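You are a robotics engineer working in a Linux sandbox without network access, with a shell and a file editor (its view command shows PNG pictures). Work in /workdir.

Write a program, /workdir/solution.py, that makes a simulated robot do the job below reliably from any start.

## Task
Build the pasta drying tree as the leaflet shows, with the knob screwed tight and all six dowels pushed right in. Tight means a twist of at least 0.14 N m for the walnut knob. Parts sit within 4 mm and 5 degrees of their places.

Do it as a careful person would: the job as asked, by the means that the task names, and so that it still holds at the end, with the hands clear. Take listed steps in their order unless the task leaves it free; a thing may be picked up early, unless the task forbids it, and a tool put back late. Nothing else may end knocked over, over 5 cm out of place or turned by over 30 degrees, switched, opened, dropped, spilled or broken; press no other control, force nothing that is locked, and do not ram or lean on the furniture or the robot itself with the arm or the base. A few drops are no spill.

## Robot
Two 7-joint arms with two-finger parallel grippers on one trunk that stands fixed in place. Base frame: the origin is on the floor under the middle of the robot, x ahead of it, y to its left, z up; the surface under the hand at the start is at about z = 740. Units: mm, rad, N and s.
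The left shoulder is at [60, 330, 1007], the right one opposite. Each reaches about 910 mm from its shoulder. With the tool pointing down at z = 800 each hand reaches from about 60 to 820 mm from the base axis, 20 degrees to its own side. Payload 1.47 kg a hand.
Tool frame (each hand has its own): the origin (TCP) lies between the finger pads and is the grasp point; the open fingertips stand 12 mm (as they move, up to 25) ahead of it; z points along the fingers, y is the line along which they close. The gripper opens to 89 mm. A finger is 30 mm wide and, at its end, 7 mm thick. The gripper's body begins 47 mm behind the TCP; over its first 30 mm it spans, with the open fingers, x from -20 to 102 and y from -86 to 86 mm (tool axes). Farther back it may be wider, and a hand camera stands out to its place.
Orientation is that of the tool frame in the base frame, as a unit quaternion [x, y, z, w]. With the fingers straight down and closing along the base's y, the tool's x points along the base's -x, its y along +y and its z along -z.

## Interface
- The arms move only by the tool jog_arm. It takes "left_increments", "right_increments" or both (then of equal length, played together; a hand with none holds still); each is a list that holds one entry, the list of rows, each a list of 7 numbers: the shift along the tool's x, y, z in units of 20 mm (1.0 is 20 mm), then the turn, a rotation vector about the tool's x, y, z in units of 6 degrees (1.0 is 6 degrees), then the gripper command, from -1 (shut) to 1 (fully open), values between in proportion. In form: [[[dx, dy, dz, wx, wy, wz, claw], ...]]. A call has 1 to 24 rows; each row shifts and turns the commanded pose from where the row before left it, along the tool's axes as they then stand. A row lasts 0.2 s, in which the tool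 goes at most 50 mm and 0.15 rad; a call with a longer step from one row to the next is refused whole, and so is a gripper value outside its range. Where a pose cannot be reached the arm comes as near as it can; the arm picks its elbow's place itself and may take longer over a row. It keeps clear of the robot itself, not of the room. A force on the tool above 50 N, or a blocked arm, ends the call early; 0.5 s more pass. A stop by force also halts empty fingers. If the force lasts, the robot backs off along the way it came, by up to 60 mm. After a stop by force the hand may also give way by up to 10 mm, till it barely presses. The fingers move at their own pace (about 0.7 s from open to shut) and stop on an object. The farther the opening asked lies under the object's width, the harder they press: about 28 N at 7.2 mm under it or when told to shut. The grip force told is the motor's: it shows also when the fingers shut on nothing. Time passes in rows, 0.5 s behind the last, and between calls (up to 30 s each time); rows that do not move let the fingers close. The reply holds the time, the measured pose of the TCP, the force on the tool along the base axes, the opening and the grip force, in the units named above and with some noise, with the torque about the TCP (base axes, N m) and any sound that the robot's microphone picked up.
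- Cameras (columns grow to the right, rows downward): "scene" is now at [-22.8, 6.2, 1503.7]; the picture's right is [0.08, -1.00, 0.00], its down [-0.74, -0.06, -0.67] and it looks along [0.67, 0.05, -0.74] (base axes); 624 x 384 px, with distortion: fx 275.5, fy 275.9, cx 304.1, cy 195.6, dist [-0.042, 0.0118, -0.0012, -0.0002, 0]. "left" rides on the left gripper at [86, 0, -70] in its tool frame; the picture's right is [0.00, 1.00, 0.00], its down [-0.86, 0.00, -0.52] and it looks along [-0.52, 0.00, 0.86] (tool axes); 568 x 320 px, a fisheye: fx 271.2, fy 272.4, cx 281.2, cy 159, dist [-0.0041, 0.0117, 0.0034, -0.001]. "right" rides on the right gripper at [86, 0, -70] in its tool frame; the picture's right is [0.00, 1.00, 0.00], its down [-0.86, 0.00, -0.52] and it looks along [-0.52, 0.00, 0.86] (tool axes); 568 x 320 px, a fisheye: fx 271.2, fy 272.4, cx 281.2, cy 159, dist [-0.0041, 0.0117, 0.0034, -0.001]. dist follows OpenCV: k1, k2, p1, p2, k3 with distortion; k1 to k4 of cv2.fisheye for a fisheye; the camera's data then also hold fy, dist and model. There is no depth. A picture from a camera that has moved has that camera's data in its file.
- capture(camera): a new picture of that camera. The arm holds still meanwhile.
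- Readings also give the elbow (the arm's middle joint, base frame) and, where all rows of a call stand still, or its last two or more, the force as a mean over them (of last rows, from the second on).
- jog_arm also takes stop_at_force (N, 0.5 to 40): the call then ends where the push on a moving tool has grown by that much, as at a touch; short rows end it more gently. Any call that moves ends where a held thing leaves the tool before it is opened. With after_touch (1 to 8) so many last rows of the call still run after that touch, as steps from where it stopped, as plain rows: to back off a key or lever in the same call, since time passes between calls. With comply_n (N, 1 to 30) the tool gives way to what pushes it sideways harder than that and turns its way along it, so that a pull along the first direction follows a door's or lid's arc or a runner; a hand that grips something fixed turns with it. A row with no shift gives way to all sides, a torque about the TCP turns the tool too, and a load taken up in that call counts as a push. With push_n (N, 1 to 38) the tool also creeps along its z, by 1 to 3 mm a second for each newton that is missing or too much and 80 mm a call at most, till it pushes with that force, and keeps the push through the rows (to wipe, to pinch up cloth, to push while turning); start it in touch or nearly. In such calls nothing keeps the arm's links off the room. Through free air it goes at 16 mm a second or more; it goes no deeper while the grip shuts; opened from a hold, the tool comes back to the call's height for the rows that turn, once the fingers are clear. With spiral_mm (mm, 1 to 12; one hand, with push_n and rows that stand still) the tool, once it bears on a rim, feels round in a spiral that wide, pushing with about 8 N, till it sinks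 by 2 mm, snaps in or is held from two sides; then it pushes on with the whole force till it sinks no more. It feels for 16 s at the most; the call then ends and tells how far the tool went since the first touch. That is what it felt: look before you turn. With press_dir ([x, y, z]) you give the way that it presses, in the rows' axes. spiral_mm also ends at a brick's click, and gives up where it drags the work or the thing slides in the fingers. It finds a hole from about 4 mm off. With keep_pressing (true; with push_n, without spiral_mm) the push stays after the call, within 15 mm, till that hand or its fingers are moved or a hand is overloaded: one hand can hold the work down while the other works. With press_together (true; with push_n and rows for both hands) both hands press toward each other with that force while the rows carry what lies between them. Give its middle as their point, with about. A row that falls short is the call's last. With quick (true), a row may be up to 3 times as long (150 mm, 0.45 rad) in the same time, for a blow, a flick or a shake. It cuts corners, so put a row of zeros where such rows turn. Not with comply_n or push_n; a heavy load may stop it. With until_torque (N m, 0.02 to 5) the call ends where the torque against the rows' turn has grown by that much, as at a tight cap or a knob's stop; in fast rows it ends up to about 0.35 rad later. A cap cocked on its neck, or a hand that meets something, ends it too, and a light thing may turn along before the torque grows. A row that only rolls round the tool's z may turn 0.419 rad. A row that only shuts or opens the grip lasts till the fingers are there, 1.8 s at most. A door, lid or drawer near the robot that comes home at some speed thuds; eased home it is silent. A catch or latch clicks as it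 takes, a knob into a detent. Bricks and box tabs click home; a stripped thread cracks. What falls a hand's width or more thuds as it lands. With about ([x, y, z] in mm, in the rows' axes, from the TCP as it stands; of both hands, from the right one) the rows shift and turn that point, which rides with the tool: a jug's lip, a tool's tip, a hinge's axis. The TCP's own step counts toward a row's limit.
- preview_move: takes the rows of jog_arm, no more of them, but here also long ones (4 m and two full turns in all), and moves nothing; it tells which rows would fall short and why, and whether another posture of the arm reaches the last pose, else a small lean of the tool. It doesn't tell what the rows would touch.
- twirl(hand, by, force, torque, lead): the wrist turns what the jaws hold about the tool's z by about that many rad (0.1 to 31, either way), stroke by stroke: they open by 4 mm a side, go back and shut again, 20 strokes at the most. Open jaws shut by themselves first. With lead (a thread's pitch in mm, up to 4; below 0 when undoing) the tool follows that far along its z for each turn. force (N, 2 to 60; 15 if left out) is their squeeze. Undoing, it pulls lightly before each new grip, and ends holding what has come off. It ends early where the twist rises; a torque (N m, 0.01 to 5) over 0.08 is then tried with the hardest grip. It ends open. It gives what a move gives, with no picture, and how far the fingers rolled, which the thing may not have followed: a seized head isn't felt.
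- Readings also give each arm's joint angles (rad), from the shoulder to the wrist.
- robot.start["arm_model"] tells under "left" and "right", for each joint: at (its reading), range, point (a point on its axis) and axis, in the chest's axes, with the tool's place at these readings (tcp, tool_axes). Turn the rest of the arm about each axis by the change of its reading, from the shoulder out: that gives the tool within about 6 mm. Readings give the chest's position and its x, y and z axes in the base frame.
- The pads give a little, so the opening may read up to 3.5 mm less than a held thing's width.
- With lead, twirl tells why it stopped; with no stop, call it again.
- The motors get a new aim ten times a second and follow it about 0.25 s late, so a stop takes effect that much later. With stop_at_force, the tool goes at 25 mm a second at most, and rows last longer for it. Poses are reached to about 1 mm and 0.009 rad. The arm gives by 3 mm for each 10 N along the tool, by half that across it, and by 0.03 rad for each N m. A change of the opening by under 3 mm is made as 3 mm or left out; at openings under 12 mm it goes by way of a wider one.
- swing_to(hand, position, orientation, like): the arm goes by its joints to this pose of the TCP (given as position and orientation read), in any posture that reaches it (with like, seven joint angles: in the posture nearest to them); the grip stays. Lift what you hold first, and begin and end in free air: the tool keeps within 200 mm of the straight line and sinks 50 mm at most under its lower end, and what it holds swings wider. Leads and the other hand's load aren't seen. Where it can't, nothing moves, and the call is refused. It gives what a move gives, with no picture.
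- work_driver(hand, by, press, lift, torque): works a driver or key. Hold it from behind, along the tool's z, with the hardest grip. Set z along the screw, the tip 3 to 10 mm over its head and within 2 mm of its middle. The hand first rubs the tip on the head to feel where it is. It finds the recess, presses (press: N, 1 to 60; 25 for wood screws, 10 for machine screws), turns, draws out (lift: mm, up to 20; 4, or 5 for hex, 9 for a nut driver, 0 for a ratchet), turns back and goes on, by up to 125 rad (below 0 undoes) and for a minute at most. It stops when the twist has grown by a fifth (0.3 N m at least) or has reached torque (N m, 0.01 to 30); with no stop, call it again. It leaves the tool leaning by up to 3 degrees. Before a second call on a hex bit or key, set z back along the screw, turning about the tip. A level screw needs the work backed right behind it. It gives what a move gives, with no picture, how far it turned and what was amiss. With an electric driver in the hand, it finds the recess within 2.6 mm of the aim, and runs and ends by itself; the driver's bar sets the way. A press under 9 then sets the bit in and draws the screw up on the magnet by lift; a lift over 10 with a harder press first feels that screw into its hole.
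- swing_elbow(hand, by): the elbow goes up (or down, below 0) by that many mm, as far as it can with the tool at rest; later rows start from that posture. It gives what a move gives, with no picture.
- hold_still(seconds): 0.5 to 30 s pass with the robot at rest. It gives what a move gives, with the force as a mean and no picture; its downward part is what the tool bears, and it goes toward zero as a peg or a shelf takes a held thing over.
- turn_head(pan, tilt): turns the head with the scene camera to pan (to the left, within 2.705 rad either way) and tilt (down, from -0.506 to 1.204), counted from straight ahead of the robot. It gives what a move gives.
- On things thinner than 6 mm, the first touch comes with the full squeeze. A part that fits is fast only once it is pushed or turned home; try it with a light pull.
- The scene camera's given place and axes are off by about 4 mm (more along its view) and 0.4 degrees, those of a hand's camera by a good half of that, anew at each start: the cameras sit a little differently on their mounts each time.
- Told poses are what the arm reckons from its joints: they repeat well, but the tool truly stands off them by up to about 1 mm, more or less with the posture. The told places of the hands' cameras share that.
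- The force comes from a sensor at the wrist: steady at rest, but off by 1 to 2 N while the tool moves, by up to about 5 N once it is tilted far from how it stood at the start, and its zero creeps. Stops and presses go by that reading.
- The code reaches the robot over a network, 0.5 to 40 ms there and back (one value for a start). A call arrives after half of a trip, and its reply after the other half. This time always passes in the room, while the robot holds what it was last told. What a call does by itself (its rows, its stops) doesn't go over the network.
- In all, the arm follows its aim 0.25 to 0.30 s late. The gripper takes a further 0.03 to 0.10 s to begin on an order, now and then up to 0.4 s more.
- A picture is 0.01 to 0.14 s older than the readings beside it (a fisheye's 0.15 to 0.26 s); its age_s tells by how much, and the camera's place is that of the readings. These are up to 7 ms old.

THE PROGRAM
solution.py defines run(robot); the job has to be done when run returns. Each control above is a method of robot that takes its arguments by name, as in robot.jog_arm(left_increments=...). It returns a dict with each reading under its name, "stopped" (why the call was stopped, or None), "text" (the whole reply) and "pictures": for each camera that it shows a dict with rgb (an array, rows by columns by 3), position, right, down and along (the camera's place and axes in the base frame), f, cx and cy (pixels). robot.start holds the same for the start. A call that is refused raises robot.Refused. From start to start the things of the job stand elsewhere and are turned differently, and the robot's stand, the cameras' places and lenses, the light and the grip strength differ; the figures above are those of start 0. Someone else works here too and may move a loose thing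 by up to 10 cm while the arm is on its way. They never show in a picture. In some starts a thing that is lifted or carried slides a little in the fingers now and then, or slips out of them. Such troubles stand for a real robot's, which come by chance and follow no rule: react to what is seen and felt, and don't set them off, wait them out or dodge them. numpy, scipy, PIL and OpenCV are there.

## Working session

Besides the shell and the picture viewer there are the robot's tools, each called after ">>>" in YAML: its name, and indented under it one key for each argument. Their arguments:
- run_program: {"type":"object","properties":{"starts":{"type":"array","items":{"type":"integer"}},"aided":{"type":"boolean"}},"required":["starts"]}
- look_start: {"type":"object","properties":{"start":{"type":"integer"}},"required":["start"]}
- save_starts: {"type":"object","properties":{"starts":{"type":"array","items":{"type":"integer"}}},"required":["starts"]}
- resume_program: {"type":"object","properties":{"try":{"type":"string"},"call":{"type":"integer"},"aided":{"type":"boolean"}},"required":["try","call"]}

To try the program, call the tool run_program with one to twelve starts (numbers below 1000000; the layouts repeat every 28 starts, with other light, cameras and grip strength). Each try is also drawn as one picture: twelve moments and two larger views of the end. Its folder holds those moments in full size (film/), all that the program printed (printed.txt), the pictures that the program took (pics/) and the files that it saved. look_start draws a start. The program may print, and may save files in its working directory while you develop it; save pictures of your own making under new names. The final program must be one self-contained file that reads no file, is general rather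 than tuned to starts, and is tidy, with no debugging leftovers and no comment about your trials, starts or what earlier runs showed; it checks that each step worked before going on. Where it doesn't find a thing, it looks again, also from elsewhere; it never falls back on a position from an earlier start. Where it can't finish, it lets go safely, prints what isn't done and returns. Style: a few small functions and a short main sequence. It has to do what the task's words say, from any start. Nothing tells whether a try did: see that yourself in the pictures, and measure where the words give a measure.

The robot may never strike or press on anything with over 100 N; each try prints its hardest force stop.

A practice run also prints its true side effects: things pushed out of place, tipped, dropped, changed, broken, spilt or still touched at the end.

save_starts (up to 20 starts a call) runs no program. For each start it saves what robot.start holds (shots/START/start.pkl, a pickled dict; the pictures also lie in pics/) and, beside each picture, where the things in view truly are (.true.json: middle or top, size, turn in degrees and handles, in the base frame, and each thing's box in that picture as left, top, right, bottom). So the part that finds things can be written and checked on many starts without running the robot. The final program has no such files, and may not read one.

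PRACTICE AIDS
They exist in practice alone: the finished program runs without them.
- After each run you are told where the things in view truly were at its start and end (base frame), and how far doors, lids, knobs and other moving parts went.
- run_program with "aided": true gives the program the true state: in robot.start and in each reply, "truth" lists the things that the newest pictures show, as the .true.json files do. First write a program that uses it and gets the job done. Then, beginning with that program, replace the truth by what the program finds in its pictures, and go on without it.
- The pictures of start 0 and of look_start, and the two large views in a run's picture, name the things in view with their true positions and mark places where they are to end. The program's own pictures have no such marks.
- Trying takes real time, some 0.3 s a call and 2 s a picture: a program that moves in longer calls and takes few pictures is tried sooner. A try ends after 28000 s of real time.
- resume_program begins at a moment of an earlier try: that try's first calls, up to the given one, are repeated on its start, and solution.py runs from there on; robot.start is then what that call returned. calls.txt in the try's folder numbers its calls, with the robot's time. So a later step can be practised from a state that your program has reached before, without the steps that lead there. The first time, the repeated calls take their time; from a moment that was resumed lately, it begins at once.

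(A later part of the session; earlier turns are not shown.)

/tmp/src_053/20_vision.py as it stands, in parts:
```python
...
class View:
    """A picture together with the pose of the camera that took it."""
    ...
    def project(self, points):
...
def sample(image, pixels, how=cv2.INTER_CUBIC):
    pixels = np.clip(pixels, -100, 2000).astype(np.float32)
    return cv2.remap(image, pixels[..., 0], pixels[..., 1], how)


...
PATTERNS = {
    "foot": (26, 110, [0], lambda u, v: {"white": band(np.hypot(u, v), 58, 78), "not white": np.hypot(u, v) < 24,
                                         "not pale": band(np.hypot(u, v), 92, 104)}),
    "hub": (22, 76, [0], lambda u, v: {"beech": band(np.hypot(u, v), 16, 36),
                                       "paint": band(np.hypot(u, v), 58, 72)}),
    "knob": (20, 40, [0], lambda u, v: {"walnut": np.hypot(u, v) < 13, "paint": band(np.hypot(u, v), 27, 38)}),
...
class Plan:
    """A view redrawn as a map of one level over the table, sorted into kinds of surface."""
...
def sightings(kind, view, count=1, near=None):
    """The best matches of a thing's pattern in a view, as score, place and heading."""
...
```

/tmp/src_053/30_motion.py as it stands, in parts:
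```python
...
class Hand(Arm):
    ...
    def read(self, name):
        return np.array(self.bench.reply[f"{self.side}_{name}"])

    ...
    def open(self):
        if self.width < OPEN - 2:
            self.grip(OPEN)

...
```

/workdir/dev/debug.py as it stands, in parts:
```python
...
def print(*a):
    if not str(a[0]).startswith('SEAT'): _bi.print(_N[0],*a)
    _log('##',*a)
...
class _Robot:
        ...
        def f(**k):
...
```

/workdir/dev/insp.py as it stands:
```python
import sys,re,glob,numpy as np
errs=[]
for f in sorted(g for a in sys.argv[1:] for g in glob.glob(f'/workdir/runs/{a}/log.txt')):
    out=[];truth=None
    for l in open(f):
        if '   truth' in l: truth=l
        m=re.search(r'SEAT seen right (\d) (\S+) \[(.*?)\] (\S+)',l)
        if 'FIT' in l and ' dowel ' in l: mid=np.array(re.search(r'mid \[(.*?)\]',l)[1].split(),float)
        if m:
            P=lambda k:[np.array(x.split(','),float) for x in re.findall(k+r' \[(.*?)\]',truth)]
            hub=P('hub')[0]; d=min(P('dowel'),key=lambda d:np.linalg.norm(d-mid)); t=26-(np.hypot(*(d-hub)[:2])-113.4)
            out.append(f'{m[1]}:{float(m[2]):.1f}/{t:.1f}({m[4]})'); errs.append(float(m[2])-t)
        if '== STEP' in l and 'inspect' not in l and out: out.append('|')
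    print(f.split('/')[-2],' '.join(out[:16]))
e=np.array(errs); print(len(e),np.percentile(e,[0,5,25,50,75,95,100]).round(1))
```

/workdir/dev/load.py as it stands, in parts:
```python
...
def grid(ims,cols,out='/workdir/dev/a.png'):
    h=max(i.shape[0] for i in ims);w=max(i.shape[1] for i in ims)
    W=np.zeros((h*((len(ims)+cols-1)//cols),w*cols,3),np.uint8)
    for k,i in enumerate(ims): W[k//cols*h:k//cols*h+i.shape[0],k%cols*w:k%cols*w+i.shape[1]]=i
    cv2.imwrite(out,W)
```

>>> run_program:
  starts: [338,339,340,345,370,371,372,373]
  aided: true

```text
start 338: the program ran to its end; ended at 1242 s after 867 calls; force stops 0; side effects: none; picture: runs/056_start338/film.png
truly, at the start (base frame, mm): marble foot middle [627.0, -56.0, 772.0], turned -87.0 degrees; beech post middle [610.0, -445.0, 753.0], turned 108.0 degrees; six-sided hub middle [760.0, -340.0, 758.0], turned 20.0 degrees; birch dowel middle [499.0, 172.0, 757.0], turned 11.0 degrees; birch dowel middle [538.0, 180.0, 757.0], turned 11.0 degrees; birch dowel middle [577.0, 187.0, 757.0], turned 11.0 degrees; birch dowel middle [618.0, 195.0, 757.0], turned -169.0 degrees; birch dowel middle [656.0, 202.0, 757.0], turned 11.0 degrees; birch dowel middle [695.0, 209.0, 757.0], turned 11.0 degrees; walnut knob middle [748.0, -191.0, 758.0], turned 55.0 degrees; dowel rest middle [598.0, 191.0, 748.0], turned -79.0 degrees
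truly, at the end (base frame, mm): marble foot middle [550.0, -178.0, 772.0], turned -15.0 degrees; beech post middle [550.0, -178.0, 922.0], turned 44.0 degrees; six-sided hub middle [550.0, -178.0, 1052.0], turned 163.0 degrees; birch dowel middle [442.0, -145.0, 1062.0], turned 107.0 degrees; birch dowel middle [468.0, -255.0, 1063.0], turned 170.0 degrees; birch dowel middle [576.0, -288.0, 1062.0], turned -137.0 degrees; birch dowel middle [658.0, -211.0, 1063.0], turned 39.0 degrees; birch dowel middle [632.0, -100.0, 1063.0], turned -14.0 degrees; birch dowel middle [525.0, -67.0, 1062.0], turned 43.0 degrees; walnut knob middle [550.0, -178.0, 1088.0], turned 99.0 degrees
867 The drying tree is built.

start 339: the program ran to its end; ended at 545 s after 443 calls; force stops 0; side effects: none; picture: runs/056_start339/film.png
truly, at the start (base frame, mm): marble foot middle [626.0, -81.0, 772.0], turned 169.0 degrees; beech post middle [596.0, -411.0, 753.0], turned 73.0 degrees; six-sided hub middle [736.0, -305.0, 758.0], turned -71.0 degrees; birch dowel middle [544.0, 193.0, 757.0], turned -11.0 degrees; birch dowel middle [583.0, 185.0, 757.0], turned -11.0 degrees; birch dowel middle [622.0, 177.0, 757.0], turned -11.0 degrees; birch dowel middle [663.0, 169.0, 757.0], turned 169.0 degrees; birch dowel middle [701.0, 161.0, 757.0], turned -11.0 degrees; birch dowel middle [740.0, 153.0, 757.0], turned -11.0 degrees; walnut knob middle [695.0, -418.0, 758.0], turned -162.0 degrees; dowel rest middle [643.0, 173.0, 748.0], turned -101.0 degrees
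truly, at the end (base frame, mm): marble foot middle [624.0, -81.0, 772.0], turned 170.0 degrees; beech post middle [624.0, -81.0, 922.0], turned -70.0 degrees; six-sided hub middle [738.0, -530.0, 780.0], turned -130.0 degrees; birch dowel middle [544.0, 193.0, 757.0], turned -11.0 degrees; birch dowel middle [583.0, 185.0, 757.0], turned -11.0 degrees; birch dowel middle [622.0, 177.0, 757.0], turned -11.0 degrees; birch dowel middle [663.0, 169.0, 757.0], turned 169.0 degrees; birch dowel middle [701.0, 161.0, 757.0], turned -11.0 degrees; birch dowel middle [740.0, 153.0, 757.0], turned -11.0 degrees; walnut knob middle [695.0, -418.0, 758.0], turned -162.0 degrees
72 Setback: the hub has slipped out of the fingers
115 Setback: the left hand cannot get there
155 Setback: the left hand cannot get there
195 Setback: the left hand cannot get there
235 Setback: the left hand cannot get there
275 Setback: the left hand cannot get there
315 Setback: the left hand cannot get there
355 Setback: the left hand cannot get there
395 Setback: the left hand cannot get there
435 Setback: the left hand cannot get there
443 Not done: hub, knob, dowels

start 340: the program ran to its end; ended at 1349 s after 912 calls; force stops 0; side effects: none; picture: runs/056_start340/film.png
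truly, at the start (base frame, mm): marble foot middle [590.0, -36.0, 772.0], turned 173.0 degrees; beech post middle [438.0, -254.0, 753.0], turned 87.0 degrees; six-sided hub middle [601.0, -215.0, 758.0], turned -16.0 degrees; birch dowel middle [520.0, 258.0, 757.0], turned -20.0 degrees; birch dowel middle [558.0, 244.0, 757.0], turned -20.0 degrees; birch dowel middle [595.0, 230.0, 757.0], turned -20.0 degrees; birch dowel middle [634.0, 215.0, 757.0], turned 160.0 degrees; birch dowel middle [670.0, 202.0, 757.0], turned -20.0 degrees; birch dowel middle [708.0, 188.0, 757.0], turned -20.0 degrees; walnut knob middle [726.0, -320.0, 758.0], turned 82.0 degrees; dowel rest middle [615.0, 223.0, 748.0], turned -110.0 degrees
truly, at the end (base frame, mm): marble foot middle [548.0, -181.0, 772.0], turned -75.0 degrees; beech post middle [548.0, -181.0, 922.0], turned 45.0 degrees; six-sided hub middle [548.0, -181.0, 1052.0], turned 103.0 degrees; birch dowel middle [439.0, -149.0, 1062.0], turned 107.0 degrees; birch dowel middle [466.0, -259.0, 1063.0], turned 163.0 degrees; birch dowel middle [575.0, -290.0, 1062.0], turned -150.0 degrees; birch dowel middle [656.0, -212.0, 1063.0], turned 38.0 degrees; birch dowel middle [631.0, -104.0, 1064.0], turned 98.0 degrees; birch dowel middle [520.0, -71.0, 1064.0], turned 159.0 degrees; walnut knob middle [548.0, -181.0, 1088.0], turned -134.0 degrees
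912 The drying tree is built.

start 345: the program ran to its end; ended at 1260 s after 856 calls; force stops 0; side effects: none; picture: runs/056_start345/film.png
truly, at the start (base frame, mm): marble foot middle [612.0, -107.0, 772.0], turned -119.0 degrees; beech post middle [480.0, -441.0, 753.0], turned 79.0 degrees; six-sided hub middle [659.0, -292.0, 758.0], turned 10.0 degrees; birch dowel middle [510.0, 157.0, 757.0], turned 5.0 degrees; birch dowel middle [550.0, 160.0, 757.0], turned 5.0 degrees; birch dowel middle [590.0, 164.0, 757.0], turned 5.0 degrees; birch dowel middle [631.0, 167.0, 757.0], turned -175.0 degrees; birch dowel middle [669.0, 171.0, 757.0], turned 5.0 degrees; birch dowel middle [709.0, 174.0, 757.0], turned 5.0 degrees; walnut knob middle [773.0, -355.0, 758.0], turned -78.0 degrees; dowel rest middle [610.0, 166.0, 748.0], turned -85.0 degrees
truly, at the end (base frame, mm): marble foot middle [560.0, -187.0, 772.0], turned -75.0 degrees; beech post middle [560.0, -187.0, 922.0], turned 104.0 degrees; six-sided hub middle [560.0, -187.0, 1052.0], turned 42.0 degrees; birch dowel middle [452.0, -154.0, 1062.0], turned 102.0 degrees; birch dowel middle [477.0, -263.0, 1062.0], turned 163.0 degrees; birch dowel middle [586.0, -297.0, 1062.0], turned -139.0 degrees; birch dowel middle [669.0, -220.0, 1062.0], turned 41.0 degrees; birch dowel middle [643.0, -110.0, 1063.0], turned -16.0 degrees; birch dowel middle [535.0, -76.0, 1064.0], turned 47.0 degrees; walnut knob middle [560.0, -187.0, 1088.0], turned -76.0 degrees
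856 The drying tree is built.

start 370: the program ran to its end; ended at 1297 s after 863 calls; force stops 0; side effects: none; picture: runs/056_start370/film.png
truly, at the start (base frame, mm): marble foot middle [607.0, -19.0, 772.0], turned 12.0 degrees; beech post middle [441.0, -352.0, 753.0], turned 89.0 degrees; six-sided hub middle [681.0, -182.0, 758.0], turned 93.0 degrees; birch dowel middle [438.0, 300.0, 757.0], turned -10.0 degrees; birch dowel middle [478.0, 293.0, 757.0], turned -10.0 degrees; birch dowel middle [517.0, 287.0, 757.0], turned -10.0 degrees; birch dowel middle [558.0, 279.0, 757.0], turned 170.0 degrees; birch dowel middle [596.0, 273.0, 757.0], turned -10.0 degrees; birch dowel middle [635.0, 266.0, 757.0], turned -10.0 degrees; walnut knob middle [710.0, -279.0, 758.0], turned -157.0 degrees; dowel rest middle [537.0, 283.0, 748.0], turned -100.0 degrees
truly, at the end (base frame, mm): marble foot middle [558.0, -182.0, 772.0], turned 105.0 degrees; beech post middle [558.0, -182.0, 922.0], turned 164.0 degrees; six-sided hub middle [558.0, -182.0, 1052.0], turned -138.0 degrees; birch dowel middle [450.0, -147.0, 1062.0], turned -143.0 degrees; birch dowel middle [474.0, -258.0, 1062.0], turned 160.0 degrees; birch dowel middle [581.0, -293.0, 1062.0], turned -141.0 degrees; birch dowel middle [666.0, -216.0, 1063.0], turned 39.0 degrees; birch dowel middle [641.0, -105.0, 1063.0], turned -16.0 degrees; birch dowel middle [533.0, -72.0, 1064.0], turned 48.0 degrees; walnut knob middle [558.0, -182.0, 1088.0], turned -135.0 degrees
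33 Setback: the post is not where it was
863 The drying tree is built.

start 371: the program ran to its end; ended at 1372 s after 917 calls; force stops 0; side effects: none; picture: runs/056_start371/film.png
truly, at the start (base frame, mm): marble foot middle [688.0, 64.0, 772.0], turned 154.0 degrees; beech post middle [420.0, -115.0, 753.0], turned 89.0 degrees; six-sided hub middle [469.0, 153.0, 758.0], turned -175.0 degrees; birch dowel middle [568.0, 425.0, 757.0], turned -30.0 degrees; birch dowel middle [603.0, 405.0, 757.0], turned -30.0 degrees; birch dowel middle [637.0, 386.0, 757.0], turned -30.0 degrees; birch dowel middle [673.0, 365.0, 757.0], turned 150.0 degrees; birch dowel middle [707.0, 346.0, 757.0], turned -30.0 degrees; birch dowel middle [742.0, 326.0, 757.0], turned -30.0 degrees; walnut knob middle [622.0, -250.0, 758.0], turned 87.0 degrees; dowel rest middle [655.0, 375.0, 748.0], turned -120.0 degrees
truly, at the end (base frame, mm): marble foot middle [547.0, -174.0, 772.0], turned -135.0 degrees; beech post middle [547.0, -174.0, 922.0], turned 104.0 degrees; six-sided hub middle [547.0, -174.0, 1052.0], turned -77.0 degrees; birch dowel middle [439.0, -141.0, 1062.0], turned -142.0 degrees; birch dowel middle [465.0, -252.0, 1062.0], turned -76.0 degrees; birch dowel middle [574.0, -284.0, 1062.0], turned -15.0 degrees; birch dowel middle [655.0, -207.0, 1063.0], turned -76.0 degrees; birch dowel middle [631.0, -98.0, 1063.0], turned 100.0 degrees; birch dowel middle [521.0, -64.0, 1063.0], turned 156.0 degrees; walnut knob middle [547.0, -174.0, 1088.0], turned 106.0 degrees
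917 The drying tree is built.

start 372: the program ran to its end; ended at 1225 s after 834 calls; force stops 0; side effects: none; picture: runs/056_start372/film.png
truly, at the start (base frame, mm): marble foot middle [604.0, 85.0, 772.0], turned -55.0 degrees; beech post middle [498.0, -207.0, 753.0], turned 80.0 degrees; six-sided hub middle [654.0, -344.0, 758.0], turned 112.0 degrees; birch dowel middle [506.0, 342.0, 757.0], turned 10.0 degrees; birch dowel middle [545.0, 349.0, 757.0], turned 10.0 degrees; birch dowel middle [585.0, 356.0, 757.0], turned 10.0 degrees; birch dowel middle [625.0, 364.0, 757.0], turned -170.0 degrees; birch dowel middle [663.0, 371.0, 757.0], turned 10.0 degrees; birch dowel middle [703.0, 378.0, 757.0], turned 10.0 degrees; walnut knob middle [708.0, -247.0, 758.0], turned -85.0 degrees; dowel rest middle [605.0, 360.0, 748.0], turned -80.0 degrees
truly, at the end (base frame, mm): marble foot middle [545.0, -176.0, 772.0], turned -15.0 degrees; beech post middle [545.0, -177.0, 922.0], turned 104.0 degrees; six-sided hub middle [545.0, -177.0, 1052.0], turned 162.0 degrees; birch dowel middle [437.0, -143.0, 1062.0], turned 104.0 degrees; birch dowel middle [461.0, -253.0, 1062.0], turned 160.0 degrees; birch dowel middle [571.0, -287.0, 1062.0], turned -135.0 degrees; birch dowel middle [653.0, -210.0, 1063.0], turned 39.0 degrees; birch dowel middle [628.0, -100.0, 1062.0], turned -17.0 degrees; birch dowel middle [521.0, -66.0, 1065.0], turned 48.0 degrees; walnut knob middle [545.0, -177.0, 1088.0], turned -15.0 degrees
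834 The drying tree is built.

start 373: the program ran to its end; ended at 1349 s after 907 calls; force stops 0; side effects: none; picture: runs/056_start373/film.png
truly, at the start (base frame, mm): marble foot middle [612.0, -107.0, 772.0], turned -119.0 degrees; beech post middle [480.0, -441.0, 753.0], turned 79.0 degrees; six-sided hub middle [659.0, -292.0, 758.0], turned 10.0 degrees; birch dowel middle [510.0, 157.0, 757.0], turned 5.0 degrees; birch dowel middle [550.0, 160.0, 757.0], turned 5.0 degrees; birch dowel middle [590.0, 164.0, 757.0], turned 5.0 degrees; birch dowel middle [631.0, 167.0, 757.0], turned -175.0 degrees; birch dowel middle [669.0, 171.0, 757.0], turned 5.0 degrees; birch dowel middle [709.0, 174.0, 757.0], turned 5.0 degrees; walnut knob middle [773.0, -355.0, 758.0], turned -78.0 degrees; dowel rest middle [610.0, 166.0, 748.0], turned -85.0 degrees
truly, at the end (base frame, mm): marble foot middle [559.0, -182.0, 772.0], turned -75.0 degrees; beech post middle [559.0, -182.0, 922.0], turned -16.0 degrees; six-sided hub middle [559.0, -182.0, 1052.0], turned 101.0 degrees; birch dowel middle [452.0, -146.0, 1062.0], turned 102.0 degrees; birch dowel middle [473.0, -257.0, 1062.0], turned 161.0 degrees; birch dowel middle [582.0, -293.0, 1062.0], turned -137.0 degrees; birch dowel middle [666.0, -218.0, 1062.0], turned 37.0 degrees; birch dowel middle [644.0, -108.0, 1062.0], turned -20.0 degrees; birch dowel middle [536.0, -71.0, 1063.0], turned 45.0 degrees; walnut knob middle [559.0, -182.0, 1088.0], turned -76.0 degrees
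907 The drying tree is built.
```

```bash
cd /workdir; python dev/insp.py '056_*' | cut -c1-140; C=150 dev/lt 056_start339 68 116 | grep -v "FIT.*share 0.[0-5]\|turn_head\|free_hands\|sighting \(foot\|rest\|knob\)" | sed -e 's/foot \[[^;]*; post [^;]*; //' | head -24; cat dev/mock.py | head -30; sed -n '/^BULK/,/^class Arm/p' solution.py | head -40
```

```text
056_start338 0:26.6/26.5(0.99) 1:26.1/26.9(0.99) 2:26.3/26.4(0.98) 3:25.9/26.5(0.97) 4:26.1/26.2(0.92) 5:26.8/25.6(0.98) |
056_start339 
056_start340 0:26.5/25.8(0.97) 1:26.6/26.2(0.96) 2:26.3/27.1(0.97) 3:26.2/27.0(0.92) 4:26.6/26.2(1.0) 5:26.1/25.9(0.99) |
056_start345 0:26.7/26.5(0.99) 1:27.1/26.9(0.99) 2:27.3/26.4(0.99) 3:26.6/25.5(0.99) 4:26.9/26.2(0.97) 5:26.9/25.6(1.0) |
056_start370 0:26.1/25.9(0.96) 1:26.7/26.1(0.97) 2:26.3/26.0(0.98) 3:26.2/26.2(0.96) 4:27.0/26.2(0.94) 5:25.9/26.6(0.96) |
056_start371 0:26.9/26.5(0.97) 1:26.2/26.2(0.98) 2:26.6/26.1(0.99) 3:25.9/26.5(0.96) 4:26.4/26.1(0.96) 5:26.2/26.4(0.95) |
056_start372 0:26.5/26.2(0.99) 1:26.6/26.1(0.99) 2:26.5/26.4(0.96) 3:26.1/26.5(0.9) 4:27.1/26.2(0.96) 5:26.4/25.8(0.99) |
056_start373 0:26.0/26.5(0.96) 1:26.1/25.3(0.96) 2:26.8/26.0(0.98) 3:26.6/26.5(0.85) 4:26.6/26.7(0.99) 5:26.2/26.0(0.98) |
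42 [-0.8 -0.8 -0.1  0.2  0.6  1.1  1.3]
72 ## Setback: the hub has slipped out of the fingers
84    truth scene hub [738, -530, 780] -130/90; knob [695, -418, 758] -162/0
84 ## SEAT sighting hub 0.47 [935.  442.5 740. ] 0.0
86    truth scene hub [738, -530, 780] -130/90; knob [695, -418, 758] -162/0
86 ## SEAT sighting hub 0.46 [952.5 235.  740. ] 0.0
93    truth left hub [738, -530, 780] -130/90; knob [695, -418, 758] -162/0
99 ## SEAT sighting hub 0.51 [962.5 242.5 740. ] 0.0
100 t149/2.3 jog_arm r grip<open<outlooks<survey  [ 330.4 -619.7 1080.4] F [-0.4 -0.4 -0.2] M [0.04, -0.09, 0.09] w 88.7  
107    truth right hub [738, -530, 780] -130/90; knob [695, -418, 758] -162/0
113 ## SEAT sighting hub 0.45 [962.5 220.  740. ] 0.0
115 ## Setback: the left hand cannot get there
exec(open('/workdir/dev/load.py').read())
sys.path.insert(0,'/workdir/dev')
from lay2 import things
class Fake:
    class Refused(Exception): pass
    def __init__(s,n): s.start=pickle.load(open(f'/workdir/shots/{n}/start.pkl','rb'))
def truth_parts(n):
    th,dw=things(n); P={}
    for key,name in (('foot','marble foot'),('hub','six-sided hub'),('knob','walnut knob')):
        t=th[name]; P[key]=pose((*t['centre'][:2],TABLE),t['yaw']*Z)
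    t=th['beech post']; way=level(t['yaw']); way=way if way[1]<0 else -way
    P['post']=frame(np.array(t['centre'])-158*way,way,Z)
    dw=sorted(dw,key=lambda t:t['centre'][0])
    for i,t in enumerate(dw):
        way=level(t['yaw']+90); P[f'dowel {i}']=frame(np.array(t['centre'])-100*way,way,Z)
    return P
def parked(n):
    b=Bench(Fake(n)); b.reply=dict(b.reply); b.leaflet=pose((1000,0,TABLE))
    for h in (b.left,b.right):
        s=np.sign(h.shoulder[1]); G=leaning((330,s*620,1080),s*45,30)
        set_q(h,h.choose([[G]])[1])
    return b
def set_q(h,q):
    T=h.chain(q[None])[0][0]; r=h.bench.reply
    r[h.side+'_joint angles']=q.tolist(); r[h.side+'_position']=T[:3,3].tolist(); r[h.side+'_orientation']=Rotation.from_matrix(T[:3,:3]).as_quat().tolist()
BULK = {
    "foot": np.vstack([(0, 0, 42, 36), *[(*p, 20) for p in ring(16, 66, 8)], *[(*p, 22) for p in ring(8, 38, 4)]]),
    "post": beads(10 * Z, 305 * Z, 16),
    "hub": np.array([(*p, 23) for p in ring(6, 23, 18)]),
    "knob": np.array([(0, 0, 19, 19)]),
    "dowel": beads(0 * Z, DOWEL_LENGTH * Z, 6),
    "rest": np.vstack([beads((-100, v, REST_HEIGHT), (100, v, REST_HEIGHT), 6) for v in range(-100, 101, 40)]),
}


def hand_bulk(width):
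    """The gripper and its camera as balls in the tool frame."""
    y, tip = width / 2, fingertip(width)
    finger = np.array([(9, y + 4, tip - 6, 6), (-9, y + 4, tip - 6, 6), (9, y + 4, tip - 18, 7),
                       (-9, y + 4, tip - 18, 7), (0, y + 8, tip - 36, 16), (0, y + 17, tip - 56, 21),
                       (0, 42, -80, 28)])
    return np.vstack([finger, finger * (1, -1, 1, 1), beads((0, 0, -90), (0, 0, -200), 44),
                      (86, 0, -76, 27), (62, 0, -112, 24), (-55, 0, -110, 24)])


class Arm:
```

```bash
cd /workdir && sed -n '/^class Plan/,/^def beads/p' src/20_vision.py src/30_motion.py | head -130; cat dev/load.py; ls runs/056_start339/pics/*.png | sed -n 16,24p | tr '\n' ' '
```

```text
class Plan:
    """A view redrawn as a map of one level over the table, sorted into kinds of surface."""

    CELL = 2.5
    GRID = np.stack(np.meshgrid(np.arange(250, 1100, CELL), np.arange(-760, 760, CELL), [TABLE],
                                indexing="ij"), -1)[:, :, 0]

    def __init__(self, view, height):
        pixels = view.project(self.GRID + height * Z)
        rgb = np.log(np.maximum(sample(view.rgb, pixels, cv2.INTER_LINEAR), 4))
        self.seen = (sample(view.clear, pixels, cv2.INTER_NEAREST) > 0) & (rgb.max(2) > np.log(12))
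        tint = rgb[..., ::2] - rgb[..., 1:2]
        middle = tint[self.seen & band(self.GRID[..., 0], 450, 850) & (np.abs(self.GRID[..., 1]) < 600)]
        if len(middle) < 500:
            raise Trouble("the table is not in view")
        green = np.median(middle[middle[:, 0] <= np.percentile(middle[:, 0], 30)], 0)
        red, blue = np.moveaxis(tint - green, 2, 0)
        bare = (self.seen & (np.abs(red) < 0.1) & (np.abs(blue) < 0.12)).astype(np.float32)
        nearby = lambda a: cv2.blur(a, (71, 71))
        usual = np.median(rgb[bare > 0, 1])
        light = rgb[..., 1] - (nearby(bare * rgb[..., 1]) + 0.01 * usual) / (nearby(bare) + 0.01)
        pale = (light + blue > 0.15) & (red > 0.06)
        glare = rgb[..., 0] > np.log(235)
        beech = (red - blue > 0.55 - 0.2 * glare) & (red > 0.25) & (light > -0.45)
        self.kinds = {
            "paint": (bare > 0) | ((red < 0.28) & (blue < -0.03) & (np.abs(light - 0.1) < 0.25)),
            "beech": beech, "walnut": (red > 0.3) & (light < -0.25),
            "pale": pale, "not pale": ~pale, "white": pale & ~beech, "not white": beech | ~pale}

    def table_top(self):
        """The pose of the table's top, and its half length and width."""
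        paint = cv2.morphologyEx((self.kinds["paint"] & self.seen).astype(np.uint8), cv2.MORPH_OPEN, np.ones((5, 5)))
        _, labels, sizes, _ = cv2.connectedComponentsWithStats(paint)
        cells = self.GRID[labels == 1 + sizes[1:, -1].argmax(), :2].astype(np.float32)
        centre, size, angle = cv2.minAreaRect(cells)
        return pose((*centre, TABLE), angle * Z), np.divide(size, 2)

    def share(self, kind, patch):
        """For each cell, the share of a patch round it that shows this kind of surface."""
        shown = np.where(self.seen, self.kinds[kind], 0.4).astype(np.float32)
        return cv2.filter2D(shown, -1, (patch / patch.sum()).astype(np.float32), borderType=cv2.BORDER_CONSTANT)


def sightings(kind, view, count=1, near=None):
    """The best matches of a thing's pattern in a view, as score, place and heading."""
    height, size, headings, patches = PATTERNS[kind]
    plan = Plan(view, height)
    half = size // plan.CELL
    x, y = np.mgrid[-half:half + 1, -half:half + 1] * plan.CELL
    best, turned = np.zeros((2, *plan.seen.shape))
    for angle in headings:
        c, s, _ = level(angle)
        score = np.prod([plan.share(*patch) for patch in patches(c * x + s * y, c * y - s * x).items()], 0)
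        turned[score > best] = angle
        best = np.maximum(best, score)
    if near is not None:
        best *= np.maximum(0, 1 - (np.linalg.norm((plan.GRID - near)[..., :2], axis=2) / 200) ** 2)
    found = []
    for _ in range(count):
        cell = np.unravel_index(best.argmax(), best.shape)
        found.append((best[cell], plan.GRID[cell], turned[cell]))
        u, v, _ = np.moveaxis(carry(inv(pose(plan.GRID[cell], turned[cell] * Z)), plan.GRID), -1, 0)
        best[bar(u, v, 2 * size, 0, size if len(headings) == 1 else 15)] = 0
    return found


# ---------------------------------------------------------------- moving

STILL = [np.zeros(6)]


def beads(a, b, radius):
import glob,sys,pickle,json
for f in sorted(glob.glob('/workdir/src/*.py')): exec(compile(open(f).read(),f,'exec'))
np.set_printoptions(precision=2,suppress=True,linewidth=170)
def draw(view,items,scale=2):
    im=cv2.resize(view.lens['rgb'][...,::-1],None,fx=scale,fy=scale,interpolation=cv2.INTER_CUBIC)
    m=cv2.resize(view.clear,None,fx=scale,fy=scale,interpolation=cv2.INTER_NEAREST)==0
    im[m]=(im[m]*0.7+np.array([70,0,0])).clip(0,255)
    for name,T in items:
        ed=outline(name,carry(inv(T),view.camera[:3,3])) if isinstance(name,str) else name
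        for (p,a,b),ch in ed:
            f,n,iv,g=view.edges(carry(T,p),a@T[:3,:3].T,b@T[:3,:3].T,ch,2)
            at=view.project(carry(T,p)); ok=g&(np.linalg.norm(f-at,axis=1)<1)
            for (u,v),o,i in zip(at,ok,iv):
                if abs(u)<3000 and abs(v)<3000:
                    cv2.circle(im,(int(((u+.5)*scale-.5)*16),int(((v+.5)*scale-.5)*16)),14,(0,255,0) if o else (0,0,255) if i else (255,128,0),-1,cv2.LINE_AA,4)
    return im
def grid(ims,cols,out='/workdir/dev/a.png'):
    h=max(i.shape[0] for i in ims);w=max(i.shape[1] for i in ims)
    W=np.zeros((h*((len(ims)+cols-1)//cols),w*cols,3),np.uint8)
    for k,i in enumerate(ims): W[k//cols*h:k//cols*h+i.shape[0],k%cols*w:k%cols*w+i.shape[1]]=i
    cv2.imwrite(out,W)
runs/056_start339/pics/149_scene.png runs/056_start339/pics/151_scene.png runs/056_start339/pics/158_left.png runs/056_start339/pics/173_right.png runs/056_start339/pics/192_scene.png runs/056_start339/pics/194_scene.png runs/056_start339/pics/201_left.png runs/056_start339/pics/215_right.png runs/056_start339/pics/235_scene.png 
```

```bash
cd /workdir && sed -n '/^def band/,/^class Plan/p' src/20_vision.py | head -48; ls runs/056_start339/pics/*.png | sed -n 10,16p | xargs -n1 basename | tr '\n' ' '; cat > dev/t31.py <<'E'
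exec(open('/workdir/dev/load.py').read())
from PIL import Image
def load(f):
    d=json.load(open(f[:-4]+'.json')); d['rgb']=np.array(Image.open(f).convert('RGB')); return View(d)
P='/workdir/runs/056_start339/pics/'; ims=[]
for n in('149_scene','151_scene','173_right'):
    v=load(P+n+'.png'); print(n,[(round(s,2),p[:2].tolist()) for s,p,a in sightings('hub',v,6)])
    pl=Plan(v,PATTERNS['hub'][0]); px=v.project(pl.GRID+PATTERNS['hub'][0]*Z); im=sample(v.rgb,px).clip(0,255).astype(np.uint8)[...,::-1]
    k=np.zeros_like(im); k[pl.kinds['paint']]=(0,120,0); k[pl.kinds['beech']]=(0,140,255); k[~pl.seen]=(90,0,0)
    ims+=[im[::-1,::-1].copy(),k[::-1,::-1].copy()]
grid(ims,2,'/tmp/a.png')
E
python dev/t31.py
```

```text
def band(a, low, high):
    return (a >= low) & (a <= high)


def bar(u, v, length, low, high):
    return (np.abs(u) < length / 2) & band(np.abs(v), low, high)


# For each thing: the height of its map, its size, its possible headings and its patches of colour.
PATTERNS = {
    "foot": (26, 110, [0], lambda u, v: {"white": band(np.hypot(u, v), 58, 78), "not white": np.hypot(u, v) < 24,
                                         "not pale": band(np.hypot(u, v), 92, 104)}),
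    "hub": (22, 76, [0], lambda u, v: {"beech": band(np.hypot(u, v), 16, 36),
                                       "paint": band(np.hypot(u, v), 58, 72)}),
    "knob": (20, 40, [0], lambda u, v: {"walnut": np.hypot(u, v) < 13, "paint": band(np.hypot(u, v), 27, 38)}),
    "post": (15, 170, range(0, 180, 3), lambda u, v: {
        "beech": bar(u, v, 300, 0, 9), "paint": bar(u, v, 340, 22, 34)}),
    "dowel": (10, 120, range(0, 180, 2), lambda u, v: {
        "pale": bar(u, v, 200, 0, 3), "not pale": bar(u, v, 240, 0, 14) & ~bar(u, v, 210, 0, 9)}),
    "rest": (17, 170, range(0, 180, 2), lambda u, v: {
        "pale": bar(u, v, 200, 0, 110) & (np.abs(v % 40 - 20) < 3),
        "not pale": bar(u, v, 240, 0, 125) & ((np.abs(v % 40 - 20) > 12) | (np.abs(u) > 105))}),
    "leaflet": (0, 230, range(-30, 31, 2), lambda u, v: {
        "pale": bar(v, u - 20, 410, 0, 20), "paint": bar(v, u + 15, 410, 0, 15)}),
}


class Plan:
075_right.png 080_right.png 103_scene.png 105_scene.png 113_left.png 128_right.png 149_scene.png 149_scene [(np.float64(0.46), [952.5, 232.5]), (np.float64(0.45), [935.0, 442.5]), (np.float64(0.41), [767.5, -575.0]), (np.float64(0.33), [800.0, -122.5]), (np.float64(0.3), [1037.5, 462.5]), (np.float64(0.27), [1030.0, 227.5])]
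151_scene [(np.float64(0.46), [952.5, 235.0]), (np.float64(0.43), [932.5, 442.5]), (np.float64(0.42), [765.0, -575.0]), (np.float64(0.33), [797.5, -95.0]), (np.float64(0.3), [1040.0, 460.0]), (np.float64(0.28), [1032.5, 230.0])]
173_right [(np.float64(0.6), [737.5, 362.5]), (np.float64(0.47), [720.0, 285.0]), (np.float64(0.46), [945.0, 437.5]), (np.float64(0.45), [960.0, 222.5]), (np.float64(0.41), [762.5, 447.5]), (np.float64(0.29), [710.0, 207.5])]
```

View /tmp/a.png

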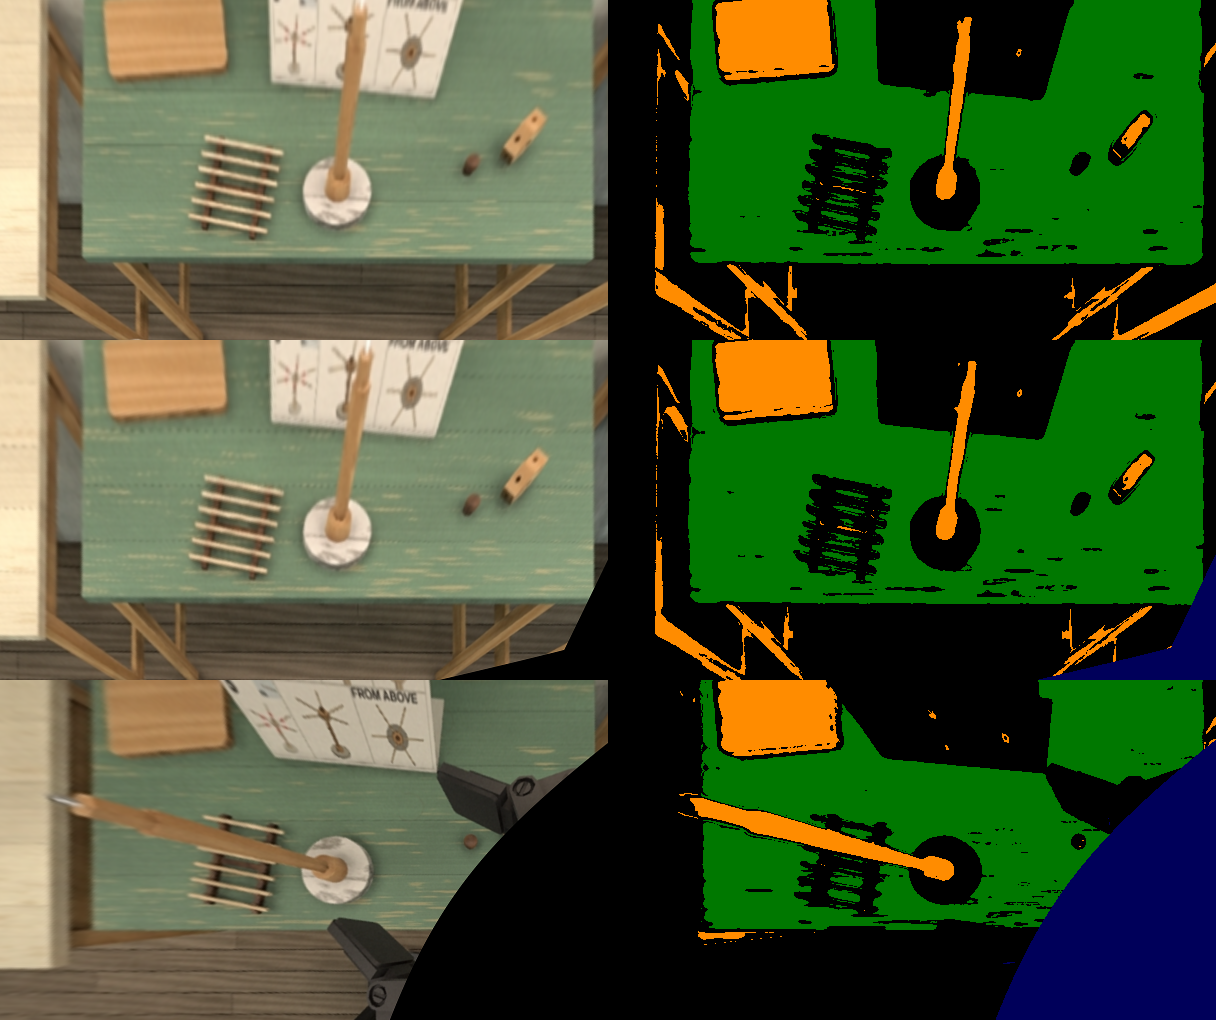

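```bash
cd /workdir; ls; ls src dev; wc -l src/*; cat mk.sh
```

```text
__pycache__
dev
mk.sh
pics
runs
shots
solution.py
src
start0
dev:
a.png
b.png
c1.py
c2.py
c3.py
c4.py
c5.py
chk.py
debug.py
e1.py
e10.py
e11.py
e12.py
e13.py
e2.py
e3.py
e4.py
e5.py
e6.py
e7.py
e8.py
e9.py
ed.py
exp.py
exp1.py
f_left0.png
f_left1.png
f_left2.png
f_left3.png
f_left4.png
f_left5.png
f_left6.png
f_right0.png
f_right1.png
f_right2.png
f_right3.png
f_right4.png
f_right5.png
f_right6.png
f_right7.png
fits.pkl
insp.py
kin0.py
lay.py
lay2.py
lg
lib0.py
load.py
lt
mock.py
mounts.pkl
scenes0.png
scenes1.png
sheet.py
show.py
t1.py
t10.py
t11.py
t12.py
t13.py
t14.py
t15.py
t16.py
t17.py
t18.py
t19.py
t2.py
t20.py
t21.py
t22.py
t23.py
t24.py
t25.py
t26.py
t27.py
t28.py
t29.py
t3.py
t30.py
t31.py
t4.py
t5.py
t6.py
t7.py
t8.py
t9.py
tm.py
vis0.py
x.sh
y.sh

src:
10_base.py
20_vision.py
30_motion.py
40_bench.py
50_handling.py
60_steps.py
  134 src/10_base.py
  259 src/20_vision.py
  263 src/30_motion.py
  190 src/40_bench.py
  221 src/50_handling.py
  368 src/60_steps.py
 1435 total
#!/bin/sh
# ./mk.sh | ./mk.sh final | ./mk.sh RUN STEP
cd /workdir; cat src/*.py $X > solution.py
if [ "$1" != final ]; then
python - "$@" >> solution.py <<'PY'
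import sys,pickle
if len(sys.argv)>2:
    i,n,state=pickle.load(open(f'runs/{sys.argv[1]}/states.pkl','rb'))[int(sys.argv[2])]
    st=pickle.load(open(f"shots/{int(sys.argv[1].split('start')[1])%28}/start.pkl",'rb'))
    st={k:st[k] for k in('arm_model','chest position')}
    print('\n_RESUME='+repr((i,n,state,pickle.dumps(st)))); print('resume at call',n,file=sys.stderr)
else: print('\n_RESUME=None')
PY
cat dev/debug.py >> solution.py
else cat src/*.py | grep -v 'print("SEAT' > solution.py; fi
python -m py_compile solution.py; wc -l solution.py
```

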